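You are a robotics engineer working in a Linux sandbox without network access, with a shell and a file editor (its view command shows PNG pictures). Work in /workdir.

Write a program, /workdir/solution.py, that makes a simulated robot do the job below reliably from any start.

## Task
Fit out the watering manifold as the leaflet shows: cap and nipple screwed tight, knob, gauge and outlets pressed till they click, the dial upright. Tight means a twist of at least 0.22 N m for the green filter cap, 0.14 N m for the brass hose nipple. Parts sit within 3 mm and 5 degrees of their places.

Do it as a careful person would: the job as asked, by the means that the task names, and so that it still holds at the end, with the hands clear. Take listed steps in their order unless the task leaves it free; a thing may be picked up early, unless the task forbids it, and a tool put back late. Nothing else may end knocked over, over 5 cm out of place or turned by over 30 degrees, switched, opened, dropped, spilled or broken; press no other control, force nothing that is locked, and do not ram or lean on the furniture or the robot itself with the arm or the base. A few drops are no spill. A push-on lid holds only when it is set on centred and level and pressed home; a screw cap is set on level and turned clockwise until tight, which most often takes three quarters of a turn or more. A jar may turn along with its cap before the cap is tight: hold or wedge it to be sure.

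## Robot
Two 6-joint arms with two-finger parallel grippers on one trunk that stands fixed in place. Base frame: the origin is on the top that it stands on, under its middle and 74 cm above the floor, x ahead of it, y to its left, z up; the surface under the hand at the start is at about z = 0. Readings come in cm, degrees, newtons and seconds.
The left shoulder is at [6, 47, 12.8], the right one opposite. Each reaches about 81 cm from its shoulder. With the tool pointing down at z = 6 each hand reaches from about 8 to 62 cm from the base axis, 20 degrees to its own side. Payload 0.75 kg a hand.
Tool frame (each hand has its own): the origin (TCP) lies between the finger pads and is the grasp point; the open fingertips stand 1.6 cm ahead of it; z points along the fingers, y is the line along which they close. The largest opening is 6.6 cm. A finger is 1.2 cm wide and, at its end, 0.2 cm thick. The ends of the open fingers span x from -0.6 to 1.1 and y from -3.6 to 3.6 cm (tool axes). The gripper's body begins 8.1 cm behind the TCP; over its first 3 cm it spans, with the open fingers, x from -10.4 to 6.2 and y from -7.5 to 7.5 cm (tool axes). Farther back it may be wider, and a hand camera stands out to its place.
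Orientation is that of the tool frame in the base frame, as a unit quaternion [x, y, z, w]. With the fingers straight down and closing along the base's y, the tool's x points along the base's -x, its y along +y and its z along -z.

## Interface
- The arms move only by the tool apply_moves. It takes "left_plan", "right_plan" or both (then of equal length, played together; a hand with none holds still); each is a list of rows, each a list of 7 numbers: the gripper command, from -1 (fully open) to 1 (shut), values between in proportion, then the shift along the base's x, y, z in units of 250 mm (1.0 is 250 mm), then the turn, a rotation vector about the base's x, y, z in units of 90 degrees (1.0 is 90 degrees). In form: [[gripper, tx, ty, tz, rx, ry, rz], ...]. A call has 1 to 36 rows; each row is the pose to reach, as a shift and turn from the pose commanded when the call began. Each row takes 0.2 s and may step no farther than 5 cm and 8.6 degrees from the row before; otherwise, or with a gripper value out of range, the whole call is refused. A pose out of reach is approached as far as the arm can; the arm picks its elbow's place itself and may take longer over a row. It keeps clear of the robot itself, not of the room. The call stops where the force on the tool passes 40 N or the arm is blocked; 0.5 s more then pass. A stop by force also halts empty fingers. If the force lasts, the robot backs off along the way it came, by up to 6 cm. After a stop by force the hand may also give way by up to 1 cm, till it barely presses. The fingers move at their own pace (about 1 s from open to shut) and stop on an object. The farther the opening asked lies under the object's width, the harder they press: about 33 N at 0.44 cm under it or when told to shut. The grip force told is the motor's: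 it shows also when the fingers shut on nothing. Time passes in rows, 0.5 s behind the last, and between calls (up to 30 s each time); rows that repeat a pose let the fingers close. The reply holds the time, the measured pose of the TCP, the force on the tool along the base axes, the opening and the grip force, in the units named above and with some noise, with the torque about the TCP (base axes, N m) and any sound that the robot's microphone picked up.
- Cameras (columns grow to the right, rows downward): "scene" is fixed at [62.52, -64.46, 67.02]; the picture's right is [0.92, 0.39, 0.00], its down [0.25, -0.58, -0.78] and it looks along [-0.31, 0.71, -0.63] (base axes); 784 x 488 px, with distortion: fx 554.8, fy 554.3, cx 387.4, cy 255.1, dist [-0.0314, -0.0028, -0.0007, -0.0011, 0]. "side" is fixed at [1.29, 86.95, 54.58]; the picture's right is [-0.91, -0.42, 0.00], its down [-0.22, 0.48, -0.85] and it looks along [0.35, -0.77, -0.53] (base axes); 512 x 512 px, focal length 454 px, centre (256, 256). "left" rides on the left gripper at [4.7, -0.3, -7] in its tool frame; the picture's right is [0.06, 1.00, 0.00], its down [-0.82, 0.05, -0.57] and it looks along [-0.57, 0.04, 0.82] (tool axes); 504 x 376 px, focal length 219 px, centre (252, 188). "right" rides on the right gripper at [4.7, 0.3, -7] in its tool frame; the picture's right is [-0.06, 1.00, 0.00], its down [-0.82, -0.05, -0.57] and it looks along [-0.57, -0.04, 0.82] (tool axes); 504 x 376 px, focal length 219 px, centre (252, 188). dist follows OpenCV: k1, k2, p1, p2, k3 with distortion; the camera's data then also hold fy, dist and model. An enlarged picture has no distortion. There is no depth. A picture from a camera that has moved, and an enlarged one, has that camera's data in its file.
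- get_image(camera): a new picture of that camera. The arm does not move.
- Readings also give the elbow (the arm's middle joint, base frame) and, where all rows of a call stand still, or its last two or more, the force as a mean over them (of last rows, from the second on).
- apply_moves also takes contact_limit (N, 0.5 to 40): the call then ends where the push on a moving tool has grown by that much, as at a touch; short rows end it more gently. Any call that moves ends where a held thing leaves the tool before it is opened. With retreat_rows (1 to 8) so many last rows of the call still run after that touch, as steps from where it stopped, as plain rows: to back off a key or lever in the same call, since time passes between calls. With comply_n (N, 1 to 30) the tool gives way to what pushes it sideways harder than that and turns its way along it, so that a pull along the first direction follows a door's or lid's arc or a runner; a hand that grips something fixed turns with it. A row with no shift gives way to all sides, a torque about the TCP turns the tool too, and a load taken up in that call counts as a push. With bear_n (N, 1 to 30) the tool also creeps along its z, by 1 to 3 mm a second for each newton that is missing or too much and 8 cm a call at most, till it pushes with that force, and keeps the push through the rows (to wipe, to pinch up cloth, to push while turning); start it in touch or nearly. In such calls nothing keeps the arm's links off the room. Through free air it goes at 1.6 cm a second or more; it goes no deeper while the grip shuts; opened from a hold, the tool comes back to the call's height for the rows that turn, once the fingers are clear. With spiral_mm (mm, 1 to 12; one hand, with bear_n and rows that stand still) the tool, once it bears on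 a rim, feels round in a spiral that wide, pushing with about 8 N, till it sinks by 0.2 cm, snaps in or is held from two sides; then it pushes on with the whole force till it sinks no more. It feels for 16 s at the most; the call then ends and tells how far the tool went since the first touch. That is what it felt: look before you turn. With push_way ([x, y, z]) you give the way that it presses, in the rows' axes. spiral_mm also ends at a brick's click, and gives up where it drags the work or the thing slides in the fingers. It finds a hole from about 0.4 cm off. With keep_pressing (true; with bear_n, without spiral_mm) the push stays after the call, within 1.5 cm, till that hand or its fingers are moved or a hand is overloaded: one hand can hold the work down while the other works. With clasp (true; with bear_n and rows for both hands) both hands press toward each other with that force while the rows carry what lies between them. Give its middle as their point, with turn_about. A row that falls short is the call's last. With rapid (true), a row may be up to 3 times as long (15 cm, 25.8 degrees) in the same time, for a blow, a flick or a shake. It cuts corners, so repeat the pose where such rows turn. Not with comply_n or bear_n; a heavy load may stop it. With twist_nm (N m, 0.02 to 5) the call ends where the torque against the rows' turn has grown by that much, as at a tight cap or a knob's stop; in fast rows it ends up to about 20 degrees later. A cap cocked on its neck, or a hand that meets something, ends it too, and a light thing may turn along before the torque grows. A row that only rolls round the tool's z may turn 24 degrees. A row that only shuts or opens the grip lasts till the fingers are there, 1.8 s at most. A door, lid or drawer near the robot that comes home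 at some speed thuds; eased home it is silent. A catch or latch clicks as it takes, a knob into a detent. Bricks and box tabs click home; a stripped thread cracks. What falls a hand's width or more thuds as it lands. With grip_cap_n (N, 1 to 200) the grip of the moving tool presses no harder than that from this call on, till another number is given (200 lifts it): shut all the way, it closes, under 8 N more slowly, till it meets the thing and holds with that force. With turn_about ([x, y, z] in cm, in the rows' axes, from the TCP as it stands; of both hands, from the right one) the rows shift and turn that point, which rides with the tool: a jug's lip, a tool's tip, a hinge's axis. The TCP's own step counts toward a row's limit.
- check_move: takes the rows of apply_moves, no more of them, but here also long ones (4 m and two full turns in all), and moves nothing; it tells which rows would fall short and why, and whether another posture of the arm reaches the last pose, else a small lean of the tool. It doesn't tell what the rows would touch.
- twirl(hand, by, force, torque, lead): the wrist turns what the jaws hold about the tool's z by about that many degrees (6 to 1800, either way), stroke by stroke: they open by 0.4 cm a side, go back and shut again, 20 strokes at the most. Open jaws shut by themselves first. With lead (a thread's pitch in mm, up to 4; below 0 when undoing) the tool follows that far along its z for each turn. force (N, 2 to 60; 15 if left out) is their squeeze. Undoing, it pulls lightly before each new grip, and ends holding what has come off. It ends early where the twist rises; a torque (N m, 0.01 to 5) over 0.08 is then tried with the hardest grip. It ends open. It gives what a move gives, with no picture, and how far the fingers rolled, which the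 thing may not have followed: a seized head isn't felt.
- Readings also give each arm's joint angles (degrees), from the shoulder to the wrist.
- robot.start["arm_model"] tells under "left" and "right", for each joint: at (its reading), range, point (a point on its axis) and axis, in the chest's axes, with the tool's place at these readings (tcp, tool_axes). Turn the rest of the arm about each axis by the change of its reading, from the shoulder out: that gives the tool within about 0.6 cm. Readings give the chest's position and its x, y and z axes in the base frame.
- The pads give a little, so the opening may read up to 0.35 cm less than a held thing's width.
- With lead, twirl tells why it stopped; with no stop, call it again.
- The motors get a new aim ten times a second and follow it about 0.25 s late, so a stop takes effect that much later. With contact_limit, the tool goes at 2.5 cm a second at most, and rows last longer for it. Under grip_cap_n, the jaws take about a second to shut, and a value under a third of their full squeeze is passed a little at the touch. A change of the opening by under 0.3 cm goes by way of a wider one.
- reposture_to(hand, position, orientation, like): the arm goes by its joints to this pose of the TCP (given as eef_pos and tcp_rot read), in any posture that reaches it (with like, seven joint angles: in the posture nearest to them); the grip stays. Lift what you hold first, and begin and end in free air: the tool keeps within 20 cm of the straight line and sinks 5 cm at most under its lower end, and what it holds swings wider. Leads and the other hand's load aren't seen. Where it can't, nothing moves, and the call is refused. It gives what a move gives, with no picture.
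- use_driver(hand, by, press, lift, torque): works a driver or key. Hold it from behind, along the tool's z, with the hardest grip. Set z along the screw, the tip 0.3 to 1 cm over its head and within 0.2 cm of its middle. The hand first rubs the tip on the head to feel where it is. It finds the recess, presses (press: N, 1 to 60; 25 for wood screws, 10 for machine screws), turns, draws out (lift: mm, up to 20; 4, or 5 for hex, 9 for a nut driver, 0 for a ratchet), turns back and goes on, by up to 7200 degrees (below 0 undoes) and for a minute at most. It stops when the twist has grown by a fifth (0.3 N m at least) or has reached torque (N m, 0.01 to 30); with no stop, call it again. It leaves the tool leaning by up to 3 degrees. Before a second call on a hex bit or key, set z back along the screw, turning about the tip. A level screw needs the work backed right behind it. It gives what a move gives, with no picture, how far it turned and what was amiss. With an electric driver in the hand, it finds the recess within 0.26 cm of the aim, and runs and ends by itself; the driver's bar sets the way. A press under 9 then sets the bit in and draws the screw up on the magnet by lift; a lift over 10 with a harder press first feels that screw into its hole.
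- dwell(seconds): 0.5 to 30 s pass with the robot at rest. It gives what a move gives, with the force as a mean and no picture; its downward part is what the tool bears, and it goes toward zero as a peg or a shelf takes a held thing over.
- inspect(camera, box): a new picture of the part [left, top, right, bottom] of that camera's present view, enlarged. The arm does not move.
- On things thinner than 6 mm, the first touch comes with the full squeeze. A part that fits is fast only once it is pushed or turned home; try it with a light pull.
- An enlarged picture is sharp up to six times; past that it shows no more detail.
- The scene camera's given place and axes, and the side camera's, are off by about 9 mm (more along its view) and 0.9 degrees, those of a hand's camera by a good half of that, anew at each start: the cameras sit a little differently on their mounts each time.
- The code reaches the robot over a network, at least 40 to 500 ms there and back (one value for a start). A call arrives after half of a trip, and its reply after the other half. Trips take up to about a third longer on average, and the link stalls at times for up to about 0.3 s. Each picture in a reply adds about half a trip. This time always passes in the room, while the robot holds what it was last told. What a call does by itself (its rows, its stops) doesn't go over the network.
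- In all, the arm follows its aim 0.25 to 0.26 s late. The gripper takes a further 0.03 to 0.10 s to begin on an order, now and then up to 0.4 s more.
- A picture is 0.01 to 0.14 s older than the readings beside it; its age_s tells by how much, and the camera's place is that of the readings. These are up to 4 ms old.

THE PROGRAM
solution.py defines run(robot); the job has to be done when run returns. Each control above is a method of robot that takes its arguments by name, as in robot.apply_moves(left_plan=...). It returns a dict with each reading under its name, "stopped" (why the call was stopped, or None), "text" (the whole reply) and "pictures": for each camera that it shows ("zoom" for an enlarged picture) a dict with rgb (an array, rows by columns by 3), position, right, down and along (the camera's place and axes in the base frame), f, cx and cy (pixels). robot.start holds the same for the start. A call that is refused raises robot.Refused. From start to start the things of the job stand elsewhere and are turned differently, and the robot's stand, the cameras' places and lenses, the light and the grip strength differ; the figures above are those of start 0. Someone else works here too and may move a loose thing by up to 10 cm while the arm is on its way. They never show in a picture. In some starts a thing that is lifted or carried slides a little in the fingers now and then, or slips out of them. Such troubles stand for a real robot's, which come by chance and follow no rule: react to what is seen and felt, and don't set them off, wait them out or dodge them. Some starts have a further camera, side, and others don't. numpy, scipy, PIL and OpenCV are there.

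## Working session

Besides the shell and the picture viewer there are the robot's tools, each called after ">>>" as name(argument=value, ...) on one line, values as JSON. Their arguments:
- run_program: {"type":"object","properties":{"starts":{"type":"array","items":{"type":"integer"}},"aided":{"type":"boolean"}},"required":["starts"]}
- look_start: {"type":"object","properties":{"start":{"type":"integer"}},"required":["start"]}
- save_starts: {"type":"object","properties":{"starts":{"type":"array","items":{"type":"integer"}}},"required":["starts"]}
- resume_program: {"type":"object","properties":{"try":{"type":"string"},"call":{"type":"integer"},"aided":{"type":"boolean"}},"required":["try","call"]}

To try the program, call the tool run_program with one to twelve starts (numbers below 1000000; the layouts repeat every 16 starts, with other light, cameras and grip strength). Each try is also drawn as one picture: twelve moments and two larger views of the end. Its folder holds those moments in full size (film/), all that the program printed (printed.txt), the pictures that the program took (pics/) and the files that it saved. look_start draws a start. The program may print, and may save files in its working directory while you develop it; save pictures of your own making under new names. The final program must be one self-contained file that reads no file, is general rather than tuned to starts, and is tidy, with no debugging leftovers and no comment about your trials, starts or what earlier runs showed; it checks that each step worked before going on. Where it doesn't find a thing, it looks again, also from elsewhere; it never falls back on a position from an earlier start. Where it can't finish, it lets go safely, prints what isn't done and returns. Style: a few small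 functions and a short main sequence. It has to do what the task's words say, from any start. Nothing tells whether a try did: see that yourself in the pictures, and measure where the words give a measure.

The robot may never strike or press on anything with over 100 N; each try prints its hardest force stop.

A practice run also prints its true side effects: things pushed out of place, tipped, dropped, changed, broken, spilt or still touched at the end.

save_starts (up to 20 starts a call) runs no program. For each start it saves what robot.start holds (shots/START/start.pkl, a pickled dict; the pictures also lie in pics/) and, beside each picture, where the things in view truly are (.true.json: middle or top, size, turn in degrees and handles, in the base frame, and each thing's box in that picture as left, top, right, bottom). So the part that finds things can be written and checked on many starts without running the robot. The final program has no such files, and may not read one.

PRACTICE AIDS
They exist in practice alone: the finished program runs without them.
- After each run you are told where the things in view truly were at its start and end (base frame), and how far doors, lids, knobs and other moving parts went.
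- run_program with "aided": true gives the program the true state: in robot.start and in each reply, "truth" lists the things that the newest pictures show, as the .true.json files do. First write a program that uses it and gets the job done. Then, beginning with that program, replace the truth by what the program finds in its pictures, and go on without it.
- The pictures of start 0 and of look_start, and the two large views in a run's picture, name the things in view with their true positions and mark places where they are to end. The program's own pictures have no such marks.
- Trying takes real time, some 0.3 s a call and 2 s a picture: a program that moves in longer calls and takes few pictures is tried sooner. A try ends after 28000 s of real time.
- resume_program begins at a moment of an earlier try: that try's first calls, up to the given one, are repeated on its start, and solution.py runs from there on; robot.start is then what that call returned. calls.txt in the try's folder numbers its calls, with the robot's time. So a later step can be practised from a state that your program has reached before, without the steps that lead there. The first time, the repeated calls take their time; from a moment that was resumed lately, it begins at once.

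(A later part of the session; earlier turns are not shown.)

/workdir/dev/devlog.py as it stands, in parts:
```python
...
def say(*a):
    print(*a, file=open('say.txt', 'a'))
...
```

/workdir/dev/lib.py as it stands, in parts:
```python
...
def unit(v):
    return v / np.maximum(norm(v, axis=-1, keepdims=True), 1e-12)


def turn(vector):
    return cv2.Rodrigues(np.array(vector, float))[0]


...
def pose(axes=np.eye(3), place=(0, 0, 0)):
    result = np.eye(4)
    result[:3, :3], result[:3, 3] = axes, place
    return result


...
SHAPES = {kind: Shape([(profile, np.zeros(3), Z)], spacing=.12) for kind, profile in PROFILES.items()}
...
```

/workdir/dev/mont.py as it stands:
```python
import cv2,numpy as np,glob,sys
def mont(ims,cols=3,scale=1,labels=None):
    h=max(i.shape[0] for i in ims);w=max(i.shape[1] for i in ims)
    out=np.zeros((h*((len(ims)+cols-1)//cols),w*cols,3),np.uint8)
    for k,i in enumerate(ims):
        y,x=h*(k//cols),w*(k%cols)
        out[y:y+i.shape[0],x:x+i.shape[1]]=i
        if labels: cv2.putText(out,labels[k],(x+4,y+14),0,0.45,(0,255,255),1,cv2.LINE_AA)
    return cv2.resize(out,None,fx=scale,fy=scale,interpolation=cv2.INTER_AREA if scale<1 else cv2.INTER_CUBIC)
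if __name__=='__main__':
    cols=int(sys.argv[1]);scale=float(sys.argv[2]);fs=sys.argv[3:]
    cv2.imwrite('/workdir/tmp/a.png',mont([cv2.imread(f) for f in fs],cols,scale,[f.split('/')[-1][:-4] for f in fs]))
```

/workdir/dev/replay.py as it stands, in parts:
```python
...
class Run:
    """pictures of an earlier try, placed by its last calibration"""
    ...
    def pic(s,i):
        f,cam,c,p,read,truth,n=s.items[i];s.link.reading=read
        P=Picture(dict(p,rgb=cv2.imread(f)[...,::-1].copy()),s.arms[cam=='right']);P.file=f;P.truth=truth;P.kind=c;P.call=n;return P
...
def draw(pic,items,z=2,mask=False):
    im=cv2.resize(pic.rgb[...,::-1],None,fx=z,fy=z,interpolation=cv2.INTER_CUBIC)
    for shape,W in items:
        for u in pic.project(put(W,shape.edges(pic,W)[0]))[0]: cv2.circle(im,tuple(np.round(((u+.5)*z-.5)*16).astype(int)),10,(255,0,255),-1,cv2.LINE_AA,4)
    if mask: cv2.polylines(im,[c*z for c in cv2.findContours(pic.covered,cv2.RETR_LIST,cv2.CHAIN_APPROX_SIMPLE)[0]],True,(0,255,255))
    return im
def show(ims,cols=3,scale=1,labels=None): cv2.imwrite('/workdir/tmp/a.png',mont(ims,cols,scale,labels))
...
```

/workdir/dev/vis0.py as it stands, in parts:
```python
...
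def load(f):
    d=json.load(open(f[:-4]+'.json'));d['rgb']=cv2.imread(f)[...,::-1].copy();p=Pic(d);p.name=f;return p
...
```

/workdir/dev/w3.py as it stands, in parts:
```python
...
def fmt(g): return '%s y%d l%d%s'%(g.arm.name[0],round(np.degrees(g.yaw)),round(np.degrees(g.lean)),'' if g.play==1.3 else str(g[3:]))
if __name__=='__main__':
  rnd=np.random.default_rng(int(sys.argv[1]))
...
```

```bash
cd /workdir/dev; cat > z4.py <<'E'
import pickle,numpy as np,sys
L=pickle.load(open('/workdir/runs/%s/log.pkl'%sys.argv[1],'rb'))
for n in range(int(sys.argv[2]),int(sys.argv[3])):
    name,k,r,_=L[n]
    if name!='apply_moves': print(n+1,name); continue
    a='left' if 'left_plan' in k else 'right'; P=np.array(k[a+'_plan'])
    print(n+1,len(P),'g%.1f'%(3.3*(1-P[-1,0])),(P[-1,1:4]*25).round(1),(P[-1,4:]*90).round(),{x:y for x,y in k.items() if 'plan' not in x and x!='push_way'},r[a+'_eef_pos'],'F',r[a+'_force'],'Mz',r[a+'_moment'][2],'w',r[a+'_width'],r[a+'_finger_force'],'STOP' if r['stopped'] else '')
E
python3 z4.py 024_start75 214 242; cd ../runs; grep -h "tight" 024_*/say.txt | cut -c1-150
```

```text
215 get_image
216 1 g0.0 [-0. -0. -0.] [0. 0. 0.] {} [31.65, 11.42, 8.16] F [0.3, -2.0, 2.5] Mz -0.02 w 2.71 26.9 
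217 7 g0.0 [0. 0. 0.] [0. 0. 0.] {'bear_n': 4} [31.74, 11.46, 6.94] F [0.0, 0.3, 15.4] Mz -0.02 w 2.71 26.9 
218 1 g0.0 [0. 0. 0.] [0. 0. 0.] {'grip_cap_n': 10} [31.77, 11.47, 6.72] F [1.1, -1.4, 7.5] Mz 0.05 w 2.77 10.4 
219 11 g0.0 [-0.  -0.  -0.1] [   4.    3. -212.] {'twist_nm': 0.12} [31.64, 11.49, 6.6] F [-5.3, 6.6, 5.0] Mz 0.03 w 2.77 9.5 
220 1 g4.1 [0. 0. 0.] [0. 0. 0.] {} [31.69, 11.53, 6.38] F [-1.5, 2.7, 1.3] Mz 0.03 w 4.05 0.0 
221 17 g4.1 [0. 0. 0.] [ -5.  -9. 329.] {} [31.72, 11.45, 6.03] F [2.9, -4.6, 1.0] Mz -0.01 w 4.05 0.0 
222 7 g4.1 [-0.  0.  1.] [-1. -0. -0.] {} [31.65, 11.43, 7.46] F [1.8, -3.0, 2.7] Mz -0.01 w 4.05 0.0 
223 6 g4.1 [ 0.1  0.  -0.4] [ 0.  0. -0.] {} [31.83, 11.49, 7.16] F [1.2, -1.8, 3.1] Mz 0.01 w 4.05 0.1 
224 1 g0.0 [0. 0. 0.] [0. 0. 0.] {'grip_cap_n': 10} [31.69, 11.46, 6.95] F [-1.0, 1.3, 3.6] Mz 0.03 w 2.79 7.8 
225 17 g0.0 [-0.  -0.  -0.2] [   3.    7. -329.] {'twist_nm': 0.12} [31.71, 11.45, 6.75] F [3.0, -4.9, 6.7] Mz 0.0 w 2.79 8.4 
226 1 g4.1 [0. 0. 0.] [0. 0. 0.] {} [31.74, 11.52, 6.72] F [1.8, -2.4, 3.0] Mz -0.02 w 4.07 0.0 
227 17 g4.1 [0. 0. 0.] [ -3.  -9. 330.] {} [31.81, 11.63, 6.26] F [3.5, -5.1, 0.4] Mz 0.03 w 4.07 0.1 
228 7 g4.1 [-0.1 -0.2  0.6] [-1. -1.  0.] {} [31.67, 11.26, 7.57] F [1.4, -0.8, 2.3] Mz -0.03 w 4.07 0.0 
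229 6 g4.1 [ 0.   0.2 -0.7] [ 1.  1. -0.] {} [31.73, 11.48, 7.02] F [0.4, -2.0, 2.5] Mz 0.01 w 4.07 0.1 
230 1 g0.0 [0. 0. 0.] [0. 0. 0.] {'grip_cap_n': 10} [31.69, 11.51, 6.84] F [0.3, -2.3, 4.8] Mz 0.06 w 2.79 8.6 
231 17 g0.0 [-0.  -0.  -0.2] [   2.    7. -329.] {'twist_nm': 0.12} [31.69, 11.46, 6.54] F [3.6, -5.7, 7.2] Mz 0.03 w 2.79 7.8 
232 1 g4.1 [0. 0. 0.] [0. 0. 0.] {} [31.69, 11.46, 6.54] F [-0.6, 1.0, -0.2] Mz -0.01 w 4.08 0.0 
233 17 g4.1 [0. 0. 0.] [ -2. -11. 329.] {} [31.68, 11.67, 5.84] F [4.6, -6.9, -0.1] Mz -0.01 w 4.08 0.0 
234 7 g4.1 [ 0.  -0.2  0.9] [-1. -1.  0.] {} [31.71, 11.3, 7.63] F [0.8, -2.2, 3.7] Mz -0.01 w 4.08 0.1 
235 6 g4.1 [-0.   0.2 -0.9] [1. 1. 0.] {} [31.73, 11.4, 6.75] F [1.1, -1.4, 3.1] Mz -0.02 w 4.08 0.0 
236 1 g0.0 [0. 0. 0.] [0. 0. 0.] {'grip_cap_n': 10} [31.72, 11.42, 6.52] F [0.3, -1.5, 3.5] Mz 0.02 w 2.79 7.8 
237 17 g0.0 [-0.  -0.  -0.2] [   3.    7. -330.] {'twist_nm': 0.12} [33.17, 11.81, 6.41] F [1.4, -3.4, -0.6] Mz 0.03 w 1.99 7.4 STOP
238 1 g4.1 [0. 0. 0.] [0. 0. 0.] {} [33.2, 11.82, 6.42] F [-1.6, -0.4, -0.6] Mz -0.01 w 4.09 0.0 
239 9 g4.1 [0. 0. 0.] [ -5.  -2. 174.] {} [32.64, 14.04, 6.52] F [-4.6, 4.3, -0.5] Mz 0.01 w 4.29 0.1 STOP
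240 1 g3.7 [0. 0. 0.] [0. 0. 0.] {} [32.57, 13.9, 6.5] F [-1.2, 0.4, 1.2] Mz -0.06 w 3.62 0.7 
241 8 g3.7 [0. 0. 7.] [0. 0. 0.] {} [32.8, 14.07, 12.43] F [1.4, -0.9, -5.4] Mz -0.01 w 3.63 0.1 
242 2 g3.7 [0.  0.  1.5] [0. 0. 0.] {} [32.83, 14.03, 13.94] F [0.4, -0.1, -3.8] Mz -0.03 w 3.63 0.0 
  tight [0.   0.22 0.29 0.33 0.45 0.49] T[36.5, 15.4] tilt 0 yaw -147.0 z[5.7, 9.7]
  tight [0.   0.22 0.26 0.28 0.27 0.27 0.26 0.32 0.34 0.38] T[36.5, 26.2] tilt 0 yaw 104.0 z[4.6, 8.8]
  tight [0.   0.3  0.57 0.72] T[36.5, 10.4] tilt 0 yaw 102.0 z[5.7, 9.7]
  tight [0.   0.1  0.19 0.25 0.26 0.31 0.38 0.43] T[36.5, 21.2] tilt 0 yaw 72.0 z[4.6, 8.8]
  tight [0.   0.25 0.54 0.85] T[36.5, 15.4] tilt 0 yaw -6.0 z[5.7, 9.7]
  not tight [0.   0.17 0.25 0.31 0.29 0.31 0.21 0.13 0.13 0.18 0.21 0.3  0.28 0.32 0.31] T[36.5, 26.2] tilt 0 yaw 91.0 z[4.6, 8.8]
  tight [0.   0.34 0.27 0.32 0.48 0.45] T[36.5, 26.2] tilt 0 yaw 91.0 z[4.6, 8.8]
  tight [0.   0.33 0.6  0.61] T[31.5, 5.4] tilt 0 yaw -51.0 z[5.7, 9.7]
  tight [0.   0.26 0.28 0.28 0.35 0.28 0.26 0.23 0.2  0.18 0.13 0.15 0.28 0.37 0.46] T[31.5, 16.2] tilt 0 yaw 108.0 z[4.6, 8.8]
  tight [0.   0.3  0.52 0.62] T[36.5, 10.4] tilt 0 yaw 105.0 z[5.7, 9.7]
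  tight [0.   0.28 0.6  0.68] T[36.5, 20.4] tilt 0 yaw 52.0 z[5.7, 9.7]
  not tight [ 0.    0.03  0.    0.02  0.07  0.02  0.07 -0.    0.06  0.04  0.04  0.06 -0.01  0.03  0.04] T[36.5, 31.2] tilt 0 yaw -67.0 z[4.6, 8.8]
  tight [0.   0.14 0.14 0.18 0.22 0.25 0.33 0.41 0.35] T[36.5, 31.2] tilt 0 yaw -96.0 z[4.6, 8.8]
  tight [0.   0.25 0.65 0.68] T[36.5, 5.4] tilt 0 yaw -96.0 z[5.7, 9.7]
  not tight [0.   0.2  0.23 0.23 0.32 0.23 0.25 0.28 0.24 0.25 0.24 0.23 0.15 0.1  0.2 ] T[36.5, 16.2] tilt 0 yaw 80.0 z[4.6, 8.8]
  tight [0.   0.27 0.46 0.47] T[36.5, 16.2] tilt 0 yaw 80.0 z[4.6, 8.8]
  tight [0.   0.24 0.49 0.66] T[36.5, 5.4] tilt 0 yaw -72.0 z[5.7, 9.7]
  tight [0.   0.2  0.15 0.1  0.2  0.24 0.26 0.31 0.33 0.42 0.47] T[36.5, 16.2] tilt 0 yaw -173.0 z[4.6, 8.8]
  tight [0.   0.1  0.12 0.16 0.22 0.24 0.24 0.3  0.35 0.44 0.44] T[36.5, 5.4] tilt 0 yaw 166.0 z[5.7, 9.7]
  tight [0.   0.17 0.26 0.22 0.34 0.31 0.3  0.32 0.39 0.39] T[36.5, 16.2] tilt 0 yaw 151.0 z[4.6, 8.8]
  tight [0.   0.35 0.65 0.72] T[31.5, 0.4] tilt 0 yaw 154.0 z[5.7, 9.7]
  tight [0.   0.29 0.26 0.33 0.51 0.63] T[31.5, 0.4] tilt 0 yaw -97.0 z[5.7, 9.7]
  tight [0.   0.2  0.23 0.25 0.26 0.26 0.3  0.24 0.34 0.38 0.45] T[31.5, 11.2] tilt 0 yaw 142.0 z[4.6, 8.8]
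  tight [0.   0.15 0.24 0.26 0.29 0.4  0.47 0.6 ] T[36.5, 15.4] tilt 0 yaw -137.0 z[5.7, 9.7]
  not tight [0.   0.23 0.24 0.28 0.3  0.32 0.17 0.28 0.33 0.31 0.29 0.21 0.32 0.33 0.39] T[36.5, 26.2] tilt 0 yaw -87.0 z[4.6, 8.8]
  tight [0.   0.22 0.43 0.37] T[36.5, 26.2] tilt 0 yaw -87.0 z[4.6, 8.8]
```

```bash
cd /workdir/runs; python3 - <<'E'
import glob,re,numpy as np,collections
S=collections.defaultdict(list); bad=[]
for f in sorted(glob.glob('024_*/say.txt')):
    for l in open(f):
        m=re.match(r' study (\w+) (\w+) share ([\d.]+) \[(.*?)\] axis \[(.*?)\] (?:T\[(.*?)\] tilt (\d+))?',l)
        if m:
            p=np.array(m[4].split(),float); ok=m[6] and np.linalg.norm(np.array(m[6].split(','),float)-p[:2])<2.5
            if ok: S[m[1]].append(float(m[3]))
            if not ok or float(m[3])<.62: bad.append(f[4:11]+l[6:150].rstrip())
for k,v in S.items(): print(k,np.percentile(v,[0,10,50,100]).round(2),len(v))
print('\n'.join(bad))
E
```

```text
ring [0.57 0.68 0.78 0.92] 14
screen [0.7  0.7  0.84 0.97] 12
cap [0.55 0.57 0.62 0.75] 18
nipple [0.52 0.57 0.7  0.8 ] 36
knob [0.58 0.61 0.67 0.75] 13
gauge [0.68 0.74 0.84 0.93] 12
plug [0.7  0.71 0.87 0.96] 22
dripper [0.68 0.69 0.84 0.9 ] 35
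mister [0.64 0.67 0.81 0.89] 33
start64 knob left share 0.58 [25.13 47.23 -0.06] axis [-0.01  0.02  1.  ] T[25.1, 47.2] tilt 0 yaw -12.0 z[0.0, 3.3] call 256
start65 ring left share 0.16 [49.89 10.88  2.46] axis [ 0.99 -0.03  0.12] T[49.9, 21.0] tilt 0 yaw 102.0 z[0.0, 0.5] call 87
start65 cap left share 0.61 [32.24 19.21  0.68] axis [0.02 0.   1.  ] T[32.3, 19.2] tilt 0 yaw -173.0 z[0.8, 4.8] call 183
start65 nipple left share 0.57 [36.48 21.24  4.28] axis [-0.01  0.    1.  ] T[36.5, 21.2] tilt 0 yaw 97.0 z[4.6, 8.8] call 290
start65 nipple left share 0.59 [36.57 21.1   4.6 ] axis [-0.01  0.02  1.  ] T[36.5, 21.2] tilt 0 yaw 74.0 z[4.6, 8.8] call 399
start66 cap left share 0.59 [21.24 18.52 -0.18] axis [ 0.   -0.01  1.  ] T[21.2, 18.5] tilt 0 yaw 9.0 z[0.0, 4.0] call 143
start67 cap left share 0.55 [12.14 21.78  0.06] axis [ 0.01 -0.    1.  ] T[13.3, 21.9] tilt 0 yaw -56.0 z[0.0, 4.0] call 136
start67 cap left share 0.58 [12.25 21.67  0.  ] axis [-0.01  0.01  1.  ] T[13.3, 21.9] tilt 0 yaw -56.0 z[0.0, 4.0] call 180
start67 cap left share 0.60 [12.19 21.7   0.01] axis [0.01 0.01 1.  ] T[13.3, 21.9] tilt 0 yaw -56.0 z[0.0, 4.0] call 186
start68 ring left share 0.57 [11.96  4.47 -0.07] axis [0.01 0.05 1.  ] T[12.9, 4.5] tilt 0 yaw 12.0 z[0.0, 0.5] call 78
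start68 ring right share 0.31 [ 44.1  -28.69   2.28] axis [ 0.83 -0.56  0.  ] T[12.9, 4.5] tilt 0 yaw 12.0 z[0.0, 0.5] call 83
start68 ring right share 0.51 [ 46.2  -45.89   1.84] axis [0.74 0.03 0.67] T[12.9, 4.5] tilt 0 yaw 12.0 z[0.0, 0.5] call 87
start68 ring left share 0.32 [38.13 28.2   1.8 ] axis [ 0.01 -0.99  0.12] T[12.9, 4.5] tilt 0 yaw 12.0 z[0.0, 0.5] call 92
start68 ring left share 0.33 [38.06 28.17  1.81] axis [ 0.01 -0.99  0.14] T[12.9, 4.5] tilt 0 yaw 12.0 z[0.0, 0.5] call 98
start68 ring left share 0.31 [36.48 41.17  2.19] axis [-0.01  0.98  0.19] T[12.9, 4.5] tilt 0 yaw 12.0 z[0.0, 0.5] call 142
start68 screen left share 0.53 [64.62 25.2   1.07] axis [-1.    0.05  0.01] T[60.7, 25.4] tilt 0 yaw 29.0 z[0.0, 5.8] call 172
start68 nipple left share 0.58 [17.7  41.49 -0.13] axis [-0.01 -0.01  1.  ] T[18.2, 40.9] tilt 0 yaw 5.0 z[0.0, 4.2] call 315
start68 nipple left share 0.59 [17.66 41.47 -0.1 ] axis [-0.  0.  1.] T[18.2, 40.9] tilt 0 yaw 5.0 z[0.0, 4.2] call 359
start68 nipple left share 0.52 [35.9  21.47  4.66] axis [0.01 0.   1.  ] T[36.5, 21.2] tilt 0 yaw 49.0 z[4.6, 8.8] call 431
start68 nipple left share 0.56 [35.81 21.6   4.3 ] axis [-0.01 -0.01  1.  ] T[36.5, 21.2] tilt 0 yaw 49.0 z[4.6, 8.8] call 475
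start68 nipple right share 0.33 [ 26.56 -46.63   2.25] axis [ 0.3  -0.95 -0.08] T[36.5, 21.2] tilt 0 yaw 49.0 z[4.6, 8.8] call 480
start68 nipple right share 0.32 [ 28.27 -48.14   0.95] axis [-0.55  0.76  0.34] T[36.5, 21.2] tilt 0 yaw 49.0 z[4.6, 8.8] call 486
start68 nipple left share 0.60 [35.86 16.59  4.34] axis [ 0.15  0.07 -0.99] T[36.5, 21.2] tilt 0 yaw 49.0 z[4.6, 8.8] call 529
start68 nipple left share 0.61 [36.09 16.69  4.53] axis [ 0.1   0.09 -0.99] T[36.5, 21.2] tilt 0 yaw 49.0 z[4.6, 8.8] call 538
start68 nipple left share 0.64 [35.96 16.63  4.35] axis [ 0.04  0.06 -1.  ] T[36.5, 21.2] tilt 0 yaw 49.0 z[4.6, 8.8] call 547
start68 nipple left share 0.64 [35.81 16.48  4.22] axis [ 0.05 -0.01 -1.  ] T[36.5, 21.2] tilt 0 yaw 48.0 z[4.6, 8.8] call 554
start68 nipple left share 0.77 [35.85 16.21  0.68] axis [0.05 0.1  0.99] T[36.5, 21.2] tilt 0 yaw 48.0 z[4.6, 8.8] call 563
start68 nipple left share 0.69 [35.92 16.15  0.77] axis [-0.09  0.16  0.98] T[36.5, 21.2] tilt 0 yaw 48.0 z[4.6, 8.8] call 578
start68 plug right share 0.61 [ 31.32 -14.28   0.66] axis [0.63 0.04 0.77] T[23.9, 4.3] tilt 0 yaw 65.0 z[0.0, 3.0] call 677
start68 plug right share 0.72 [ 33.37 -12.76   4.76] axis [-0.09 -0.19 -0.98] T[23.9, 4.3] tilt 0 yaw 65.0 z[0.0, 3.0] call 683
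start68 plug right share 0.63 [ 32.94 -10.83   2.84] axis [ 0.07 -1.   -0.02] T[23.9, 4.3] tilt 0 yaw 65.0 z[0.0, 3.0] call 689
start68 plug right share 0.74 [ 33.06 -10.78   2.6 ] axis [ 0.07 -1.    0.04] T[23.9, 4.3] tilt 0 yaw 65.0 z[0.0, 3.0] call 698
start68 plug right share 0.67 [ 32.43 -10.62   3.23] axis [ 0.54 -0.01 -0.84] T[23.9, 4.3] tilt 0 yaw 65.0 z[0.0, 3.0] call 712
start68 plug right share 0.72 [ 34.33 -10.55   2.49] axis [-0.48  0.12 -0.87] T[23.9, 4.3] tilt 0 yaw 65.0 z[0.0, 3.0] call 718
start68 plug right share 0.83 [ 33.2  -10.81   2.49] axis [-0.04 -1.   -0.07] T[23.9, 4.3] tilt 0 yaw 65.0 z[0.0, 3.0] call 724
start68 plug right share 0.80 [ 33.71 -12.92   3.48] axis [-0.17  0.8  -0.57] T[23.9, 4.3] tilt 0 yaw 65.0 z[0.0, 3.0] call 737
start68 plug right share 0.79 [ 32.99 -12.02   2.24] axis [0.26 0.9  0.34] T[23.9, 4.3] tilt 0 yaw 65.0 z[0.0, 3.0] call 743
start68 plug right share 0.69 [32.85 -8.83  2.39] axis [ 0.56 -0.75 -0.36] T[23.9, 4.3] tilt 0 yaw 65.0 z[0.0, 3.0] call 749
start68 plug right share 0.72 [32.6  -9.81  3.39] axis [ 0.41 -0.27 -0.87] T[23.9, 4.3] tilt 0 yaw 65.0 z[0.0, 3.0] call 755
start68 plug right share 0.73 [ 32.9  -11.58   2.51] axis [ 0.18  0.94 -0.28] T[23.9, 4.3] tilt 0 yaw 65.0 z[0.0, 3.0] call 761
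start68 plug right share 0.83 [33.43 -9.85  3.29] axis [-0.07 -0.17 -0.98] T[23.9, 4.3] tilt 0 yaw 65.0 z[0.0, 3.0] call 767
start68 plug right share 0.71 [ 33.11 -10.19   2.97] axis [ 0.    0.01 -1.  ] T[23.9, 4.3] tilt 0 yaw 65.0 z[0.0, 3.0] call 773
start68 plug right share 0.72 [ 33.11 -10.14   3.05] axis [-0.  0. -1.] T[23.9, 4.3] tilt 0 yaw 65.0 z[0.0, 3.0] call 779
start68 plug right share 0.78 [32.19 -9.35  2.48] axis [ 0.6  -0.45 -0.66] T[23.9, 4.3] tilt 0 yaw 65.0 z[0.0, 3.0] call 785
start68 plug right share 0.72 [31.75 -9.58  2.42] axis [ 0.81 -0.41 -0.42] T[23.9, 4.3] tilt 0 yaw 65.0 z[0.0, 3.0] call 791
start68 plug right share 0.80 [ 32.05 -10.4    0.64] axis [ 0.7  -0.32  0.64] T[23.9, 4.3] tilt 0 yaw 65.0 z[0.0, 3.0] call 797
start69 nipple left share 0.39 [53.85 46.51 -0.37] axis [0.01 0.   1.  ] T[48.8, 49.4] tilt 0 yaw -95.0 z[0.0, 4.2] call 206
start70 nipple left share 0.61 [18.83 26.95  0.02] axis [0.01 0.   1.  ] T[17.8, 27.4] tilt 0 yaw 81.0 z[0.0, 4.2] call 186
start74 cap left share 0.60 [21.24  4.65 -0.16] axis [-0.   -0.01  1.  ] T[21.4, 4.5] tilt 0 yaw -167.0 z[0.0, 4.0] call 133
start74 knob left share 0.60 [16.   15.1   0.14] axis [0.02 0.01 1.  ] T[16.3, 15.1] tilt 0 yaw -164.0 z[0.0, 3.3] call 378
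start75 nipple left share 0.59 [40.64 16.69  1.88] axis [ 0.01 -0.    1.  ] T[40.3, 16.6] tilt 0 yaw 148.0 z[1.8, 6.0] call 200
start75 nipple left share 0.56 [31.83 11.32  4.72] axis [ 0.   -0.01  1.  ] T[31.5, 11.2] tilt 0 yaw 172.0 z[4.6, 8.8] call 247
start77 ring right share 0.45 [22.05  0.59 -0.08] axis [0.01 0.01 1.  ] T[27.2, 7.1] tilt 0 yaw 41.0 z[0.0, 0.5] call 79
start77 ring right share 0.33 [ 48.77 -47.34   2.36] axis [-0.93 -0.04  0.36] T[27.2, 7.1] tilt 0 yaw 41.0 z[0.0, 0.5] call 83
start77 ring right share 0.34 [ 47.98 -48.71   0.94] axis [0.65 0.03 0.76] T[27.2, 7.1] tilt 0 yaw 41.0 z[0.0, 0.5] call 87
start77 ring right share 0.23 [ 47.73 -41.1    2.36] axis [0.51 0.   0.86] T[27.2, 7.1] tilt 0 yaw 41.0 z[0.0, 0.5] call 91
start77 ring right share 0.33 [ 48.67 -41.98   1.74] axis [0.87 0.04 0.48] T[27.2, 7.1] tilt 0 yaw 41.0 z[0.0, 0.5] call 97
start77 cap left share 0.77 [43.38 14.75  2.4 ] axis [ 0.99 -0.14  0.  ] T[45.8, 14.1] tilt 90 yaw -99.0 z[-0.9, 5.6] call 195
start77 cap right share 0.56 [21.33  0.12 -0.08] axis [-0.   -0.01  1.  ] T[21.5, 0.0] tilt 0 yaw -29.0 z[0.0, 4.0] call 231
start77 cap right share 0.58 [21.35  0.13 -0.07] axis [-0.01 -0.01  1.  ] T[21.5, 0.0] tilt 0 yaw -29.0 z[0.0, 4.0] call 275
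```

```bash
cd /workdir/runs; sec(){ awk -v k="$2" '/^==/{p=($2==k)} p' $1/say.txt | grep -v "found\|manifold\|^$" | cut -c1-${3:-190}; }; sec 024_start74 nipple | head -36; sec 024_start68 plug | head -24; grep -h leaflets 024*/say.txt | cut -c1-90 | uniq | head -30
```

```text
== nipple call 196 t 409.1 cpu 136
 study nipple left share 0.72 [56.61 31.13  1.86] axis [ 0.95  0.14 -0.29] T[58.9, 31.2] tilt 107 yaw 16.0 z[-0.8, 3.3] call 200
 plan direct inf relay 8.4 8
 pick left [188.36   0.  ] (1.3, 0, 0) share 0.83 [-0.04  0.06 -0.06] call 203 t 456.6
  at [-0.09  0.12 -0.02]
  width 2.77 T[58.9, 31.4] tilt 107 yaw 47.0 z[-1.1, 3.6]
   not arrived [  0.12  -0.22   0.7  -20.82 -10.34 -20.89] call 211
   held 0.40 0.78 > 0.78  [-1.39 -0.56  3.36] [ 0.22 -0.1   0.  ] w 2.77 T[17.3, 5.0] tilt 90 yaw 178.0 z[5.2, 8.8] call 213
 set down [17.    1.81  1.44] [0. 1. 0.]
== nipple call 217 t 483.9 cpu 174
 study nipple left share 0.71 [16.82  2.35  1.92] axis [ 0.01  0.95 -0.3 ] T[17.0, 4.3] tilt 107 yaw 124.0 z[-1.0, 3.5] call 221
 plan direct inf relay 7.0 24
 pick right [89.69  0.  ] (1.3, 0, 0) share 0.84 [ 0.05  0.1  -0.12] call 225 t 536.2
  at [-0.06 -0.08  0.03]
  width 2.76 T[17.0, 4.4] tilt 107 yaw 124.0 z[-1.0, 3.5]
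   held 0.78 0.83 > 0.83  [ 0.36 -0.93  0.14] [ 0.03  0.01 -0.01] w 2.76 T[17.3, 4.1] tilt 88 yaw 172.0 z[4.4, 8.0] call 231
 set down [16.43  1.88  1.44] [0.26 0.97 0.  ]
== nipple call 235 t 555.5 cpu 214
 study nipple left share 0.71 [16.46  2.44  1.93] axis [ 0.26  0.92 -0.3 ] T[17.2, 4.4] tilt 107 yaw 125.0 z[-1.1, 3.7] call 240
 plan direct inf relay 6.9 23
 pick right [74.2  0. ] (1.3, 0, 0) share 0.79 [ 0.08  0.1  -0.1 ] call 244 t 611.5
  at [-0.02 -0.05 -0.17]
  width 2.72 T[17.2, 4.4] tilt 107 yaw 122.0 z[-1.1, 3.6]
   held 0.83 0.82 > 0.83  [ 0.04 -0.09 -0.17] [ 0.05 -0.01 -0.02] w 2.71 T[17.3, 4.1] tilt 89 yaw 169.0 z[4.4, 8.1] call 251
 set down [16.43  1.88  1.45] [0.26 0.97 0.  ]
== nipple call 255 t 631.2 cpu 254
 study nipple left share 0.71 [16.26  2.57  1.96] axis [ 0.28  0.91 -0.31] T[17.1, 4.5] tilt 107 yaw 130.0 z[-1.2, 3.7] call 260
 plan direct inf relay 6.9 24
 pick right [72.84  0.  ] (1.3, 0, 0) share 0.81 [ 0.03  0.13 -0.15] call 264 t 686.5
  at [-0.1   0.08 -0.04]
  width 2.76 T[17.0, 4.5] tilt 107 yaw 134.0 z[-1.2, 3.8]
   held 0.80 0.84 > 0.84  [ 0.29 -0.29  0.75] [ 0.05  0.01 -0.04] w 2.76 T[17.1, 4.2] tilt 88 yaw 168.0 z[4.2, 8.2] call 272
 set down [16.43  1.88  1.45] [0.26 0.97 0.  ]
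== nipple call 276 t 708.0 cpu 296
 study nipple left share 0.72 [16.61  2.53  1.94] axis [ 0.23  0.92 -0.3 ] T[17.3, 4.5] tilt 107 yaw 142.0 z[-1.3, 3.8] call 281
 plan direct inf relay 7.0 23
== plug call 672 t 1965.9 cpu 1060
 study plug right share 0.61 [ 31.32 -14.28   0.66] axis [0.63 0.04 0.77] T[23.9, 4.3] tilt 0 yaw 65.0 z[0.0, 3.0] call 677
 plan direct inf relay inf 0
== plug call 679 t 2008.6 cpu 1087
 study plug right share 0.72 [ 33.37 -12.76   4.76] axis [-0.09 -0.19 -0.98] T[23.9, 4.3] tilt 0 yaw 65.0 z[0.0, 3.0] call 683
 plan direct inf relay inf 0
== plug call 685 t 2048.6 cpu 1114
 study plug right share 0.63 [ 32.94 -10.83   2.84] axis [ 0.07 -1.   -0.02] T[23.9, 4.3] tilt 0 yaw 65.0 z[0.0, 3.0] call 689
 plan direct 14.8 relay 14.8 16
 pick right [93.81 46.  ] (1.3, 0, 0) share 0.44 [-0.16  0.14 -0.18] call 692 t 2085.3
TROUBLE the plug had been moved call 692
== plug call 694 t 2089.0 cpu 1139
 study plug right share 0.74 [ 33.06 -10.78   2.6 ] axis [ 0.07 -1.    0.04] T[23.9, 4.3] tilt 0 yaw 65.0 z[0.0, 3.0] call 698
 plan direct 15.2 relay 15.2 16
 pick right [93.75 46.  ] (1.3, 0, 0) share 0.70 [ 0.4   0.74 -0.09] call 701 t 2110.5
  at [-0.19  0.09 -0.08]
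  width 2.06 T[23.9, 4.3] tilt 0 yaw 65.0 z[0.0, 3.0]
TROUBLE the plug was not gripped call 706
== plug call 708 t 2120.5 cpu 1143
 study plug right share 0.67 [ 32.43 -10.62   3.23] axis [ 0.54 -0.01 -0.84] T[23.9, 4.3] tilt 0 yaw 65.0 z[0.0, 3.0] call 712
 plan direct inf relay inf 0
== plug call 714 t 2153.3 cpu 1164
 study plug right share 0.72 [ 34.33 -10.55   2.49] axis [-0.48  0.12 -0.87] T[23.9, 4.3] tilt 0 yaw 65.0 z[0.0, 3.0] call 718
 plan direct inf relay inf 0
leaflets [(array([54.86, 15.91]), 0.35), (array([ 55.33, -67.21]), 0.58)]
leaflets [(array([55.01,  4.  ]), 0.41), (array([ 55.17, -70.05]), 0.44)]
leaflets [(array([53.39, 11.69]), 0.31), (array([ 55.41, -65.57]), 0.54)]
leaflets [(array([48.01, -0.85]), 0.35), (array([ 49.09, -75.58]), 0.77)]
leaflets [(array([55.29, -1.84]), 0.37), (array([ 55.41, -69.8 ]), 0.59)]
leaflets [(array([55.11, 14.84]), 0.45), (array([ 55.17, -60.  ]), 0.48)]
leaflets [(array([55.62,  4.63]), 0.35), (array([ 53.85, -77.57]), 0.64)]
leaflets [(array([54.74, -1.89]), 0.31), (array([ 54.04, -77.48]), 0.54)]
leaflets [(array([52.79, -2.6 ]), 0.43), (array([ 55.4 , -75.42]), 0.53)]
leaflets [(array([48.44, -5.1 ]), 0.41), (array([ 49.74, -79.19]), 0.52)]
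leaflets [(array([49.86, -7.26]), 0.39), (array([ 49.81, -78.38]), 0.44)]
leaflets [(array([52.79, 10.57]), 0.4), (array([ 55.31, -64.63]), 0.46)]
```

```bash
cd /workdir/dev; grep "found plug" ../runs/024_start68/say.txt | tail -16 | cut -c1-60 | paste - - ; cat > z5.py <<'E'
from replay import *
import re,sys
def studies(name):
    R=Run(name); idx={t[-1]:i for i,t in enumerate(R.items)}; zs=[t[-1] for t in R.items if t[2]=='zoom']
    for l in open(R.d+'/say.txt'):
        m=re.match(r' study (\w+) (\w+) share ([\d.]+) \[(.*?)\] axis \[(.*?)\] (?:T\[(.*?)\] tilt (\d+))?.*call (\d+)',l)
        if m:
            p=np.array(m[4].split(),float); a=unit(np.array(m[5].split(),float)); c=int(m[8])-1
            ok=bool(m[6]) and norm(np.array(m[6].split(','),float)-p[:2])<2.5
            k=zs.index(c); ax=turn(unit(np.cross(Z,a)+[1e-9,0,0])*np.arccos(np.clip(a[2],-1,1)))
            yield R,m[1],float(m[3]),pose(ax,p),ok,[idx[z] for z in zs[k-1:k+1]],c+1
if __name__=='__main__':
    ims=[];lab=[]
    for name,calls in (('024_start68',(677,724,78,172,431,529)),('024_start67',(136,)),('024_start64',(256,))):
        for R,kind,share,frame,ok,ii,c in studies(name):
            if c in calls:
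                for i in ii: P=R.pic(i); ims.append(draw(P,[(SHAPES[kind],frame)],1)); lab.append('%s %d %.2f'%(kind,c,share))
    show(ims,4,.8,lab)
E
python3 z5.py
```

```text
  found plug [ 41.24 -39.36  -0.  ] 1.07	  found plug [ 37.66 -13.64  -0.19] 0.73
  found plug [ 41.17 -39.33  -0.01] 0.96	  found plug [ 31.64 -13.5   -0.8 ] 0.76
  found plug [ 41.24 -39.31  -0.06] 1.05	  found plug [ 31.52 -13.32  -0.74] 0.83
  found plug [ 41.25 -39.3   -0.07] 1.03	  found plug [ 31.48 -13.23  -0.76] 0.79
  found plug [ 41.2  -39.33   0.01] 0.96	  found plug [ 31.72 -13.62  -0.7 ] 0.75
  found plug [ 41.22 -39.34  -0.01] 1.02	  found plug [ 31.68 -13.53  -0.77] 0.73
```

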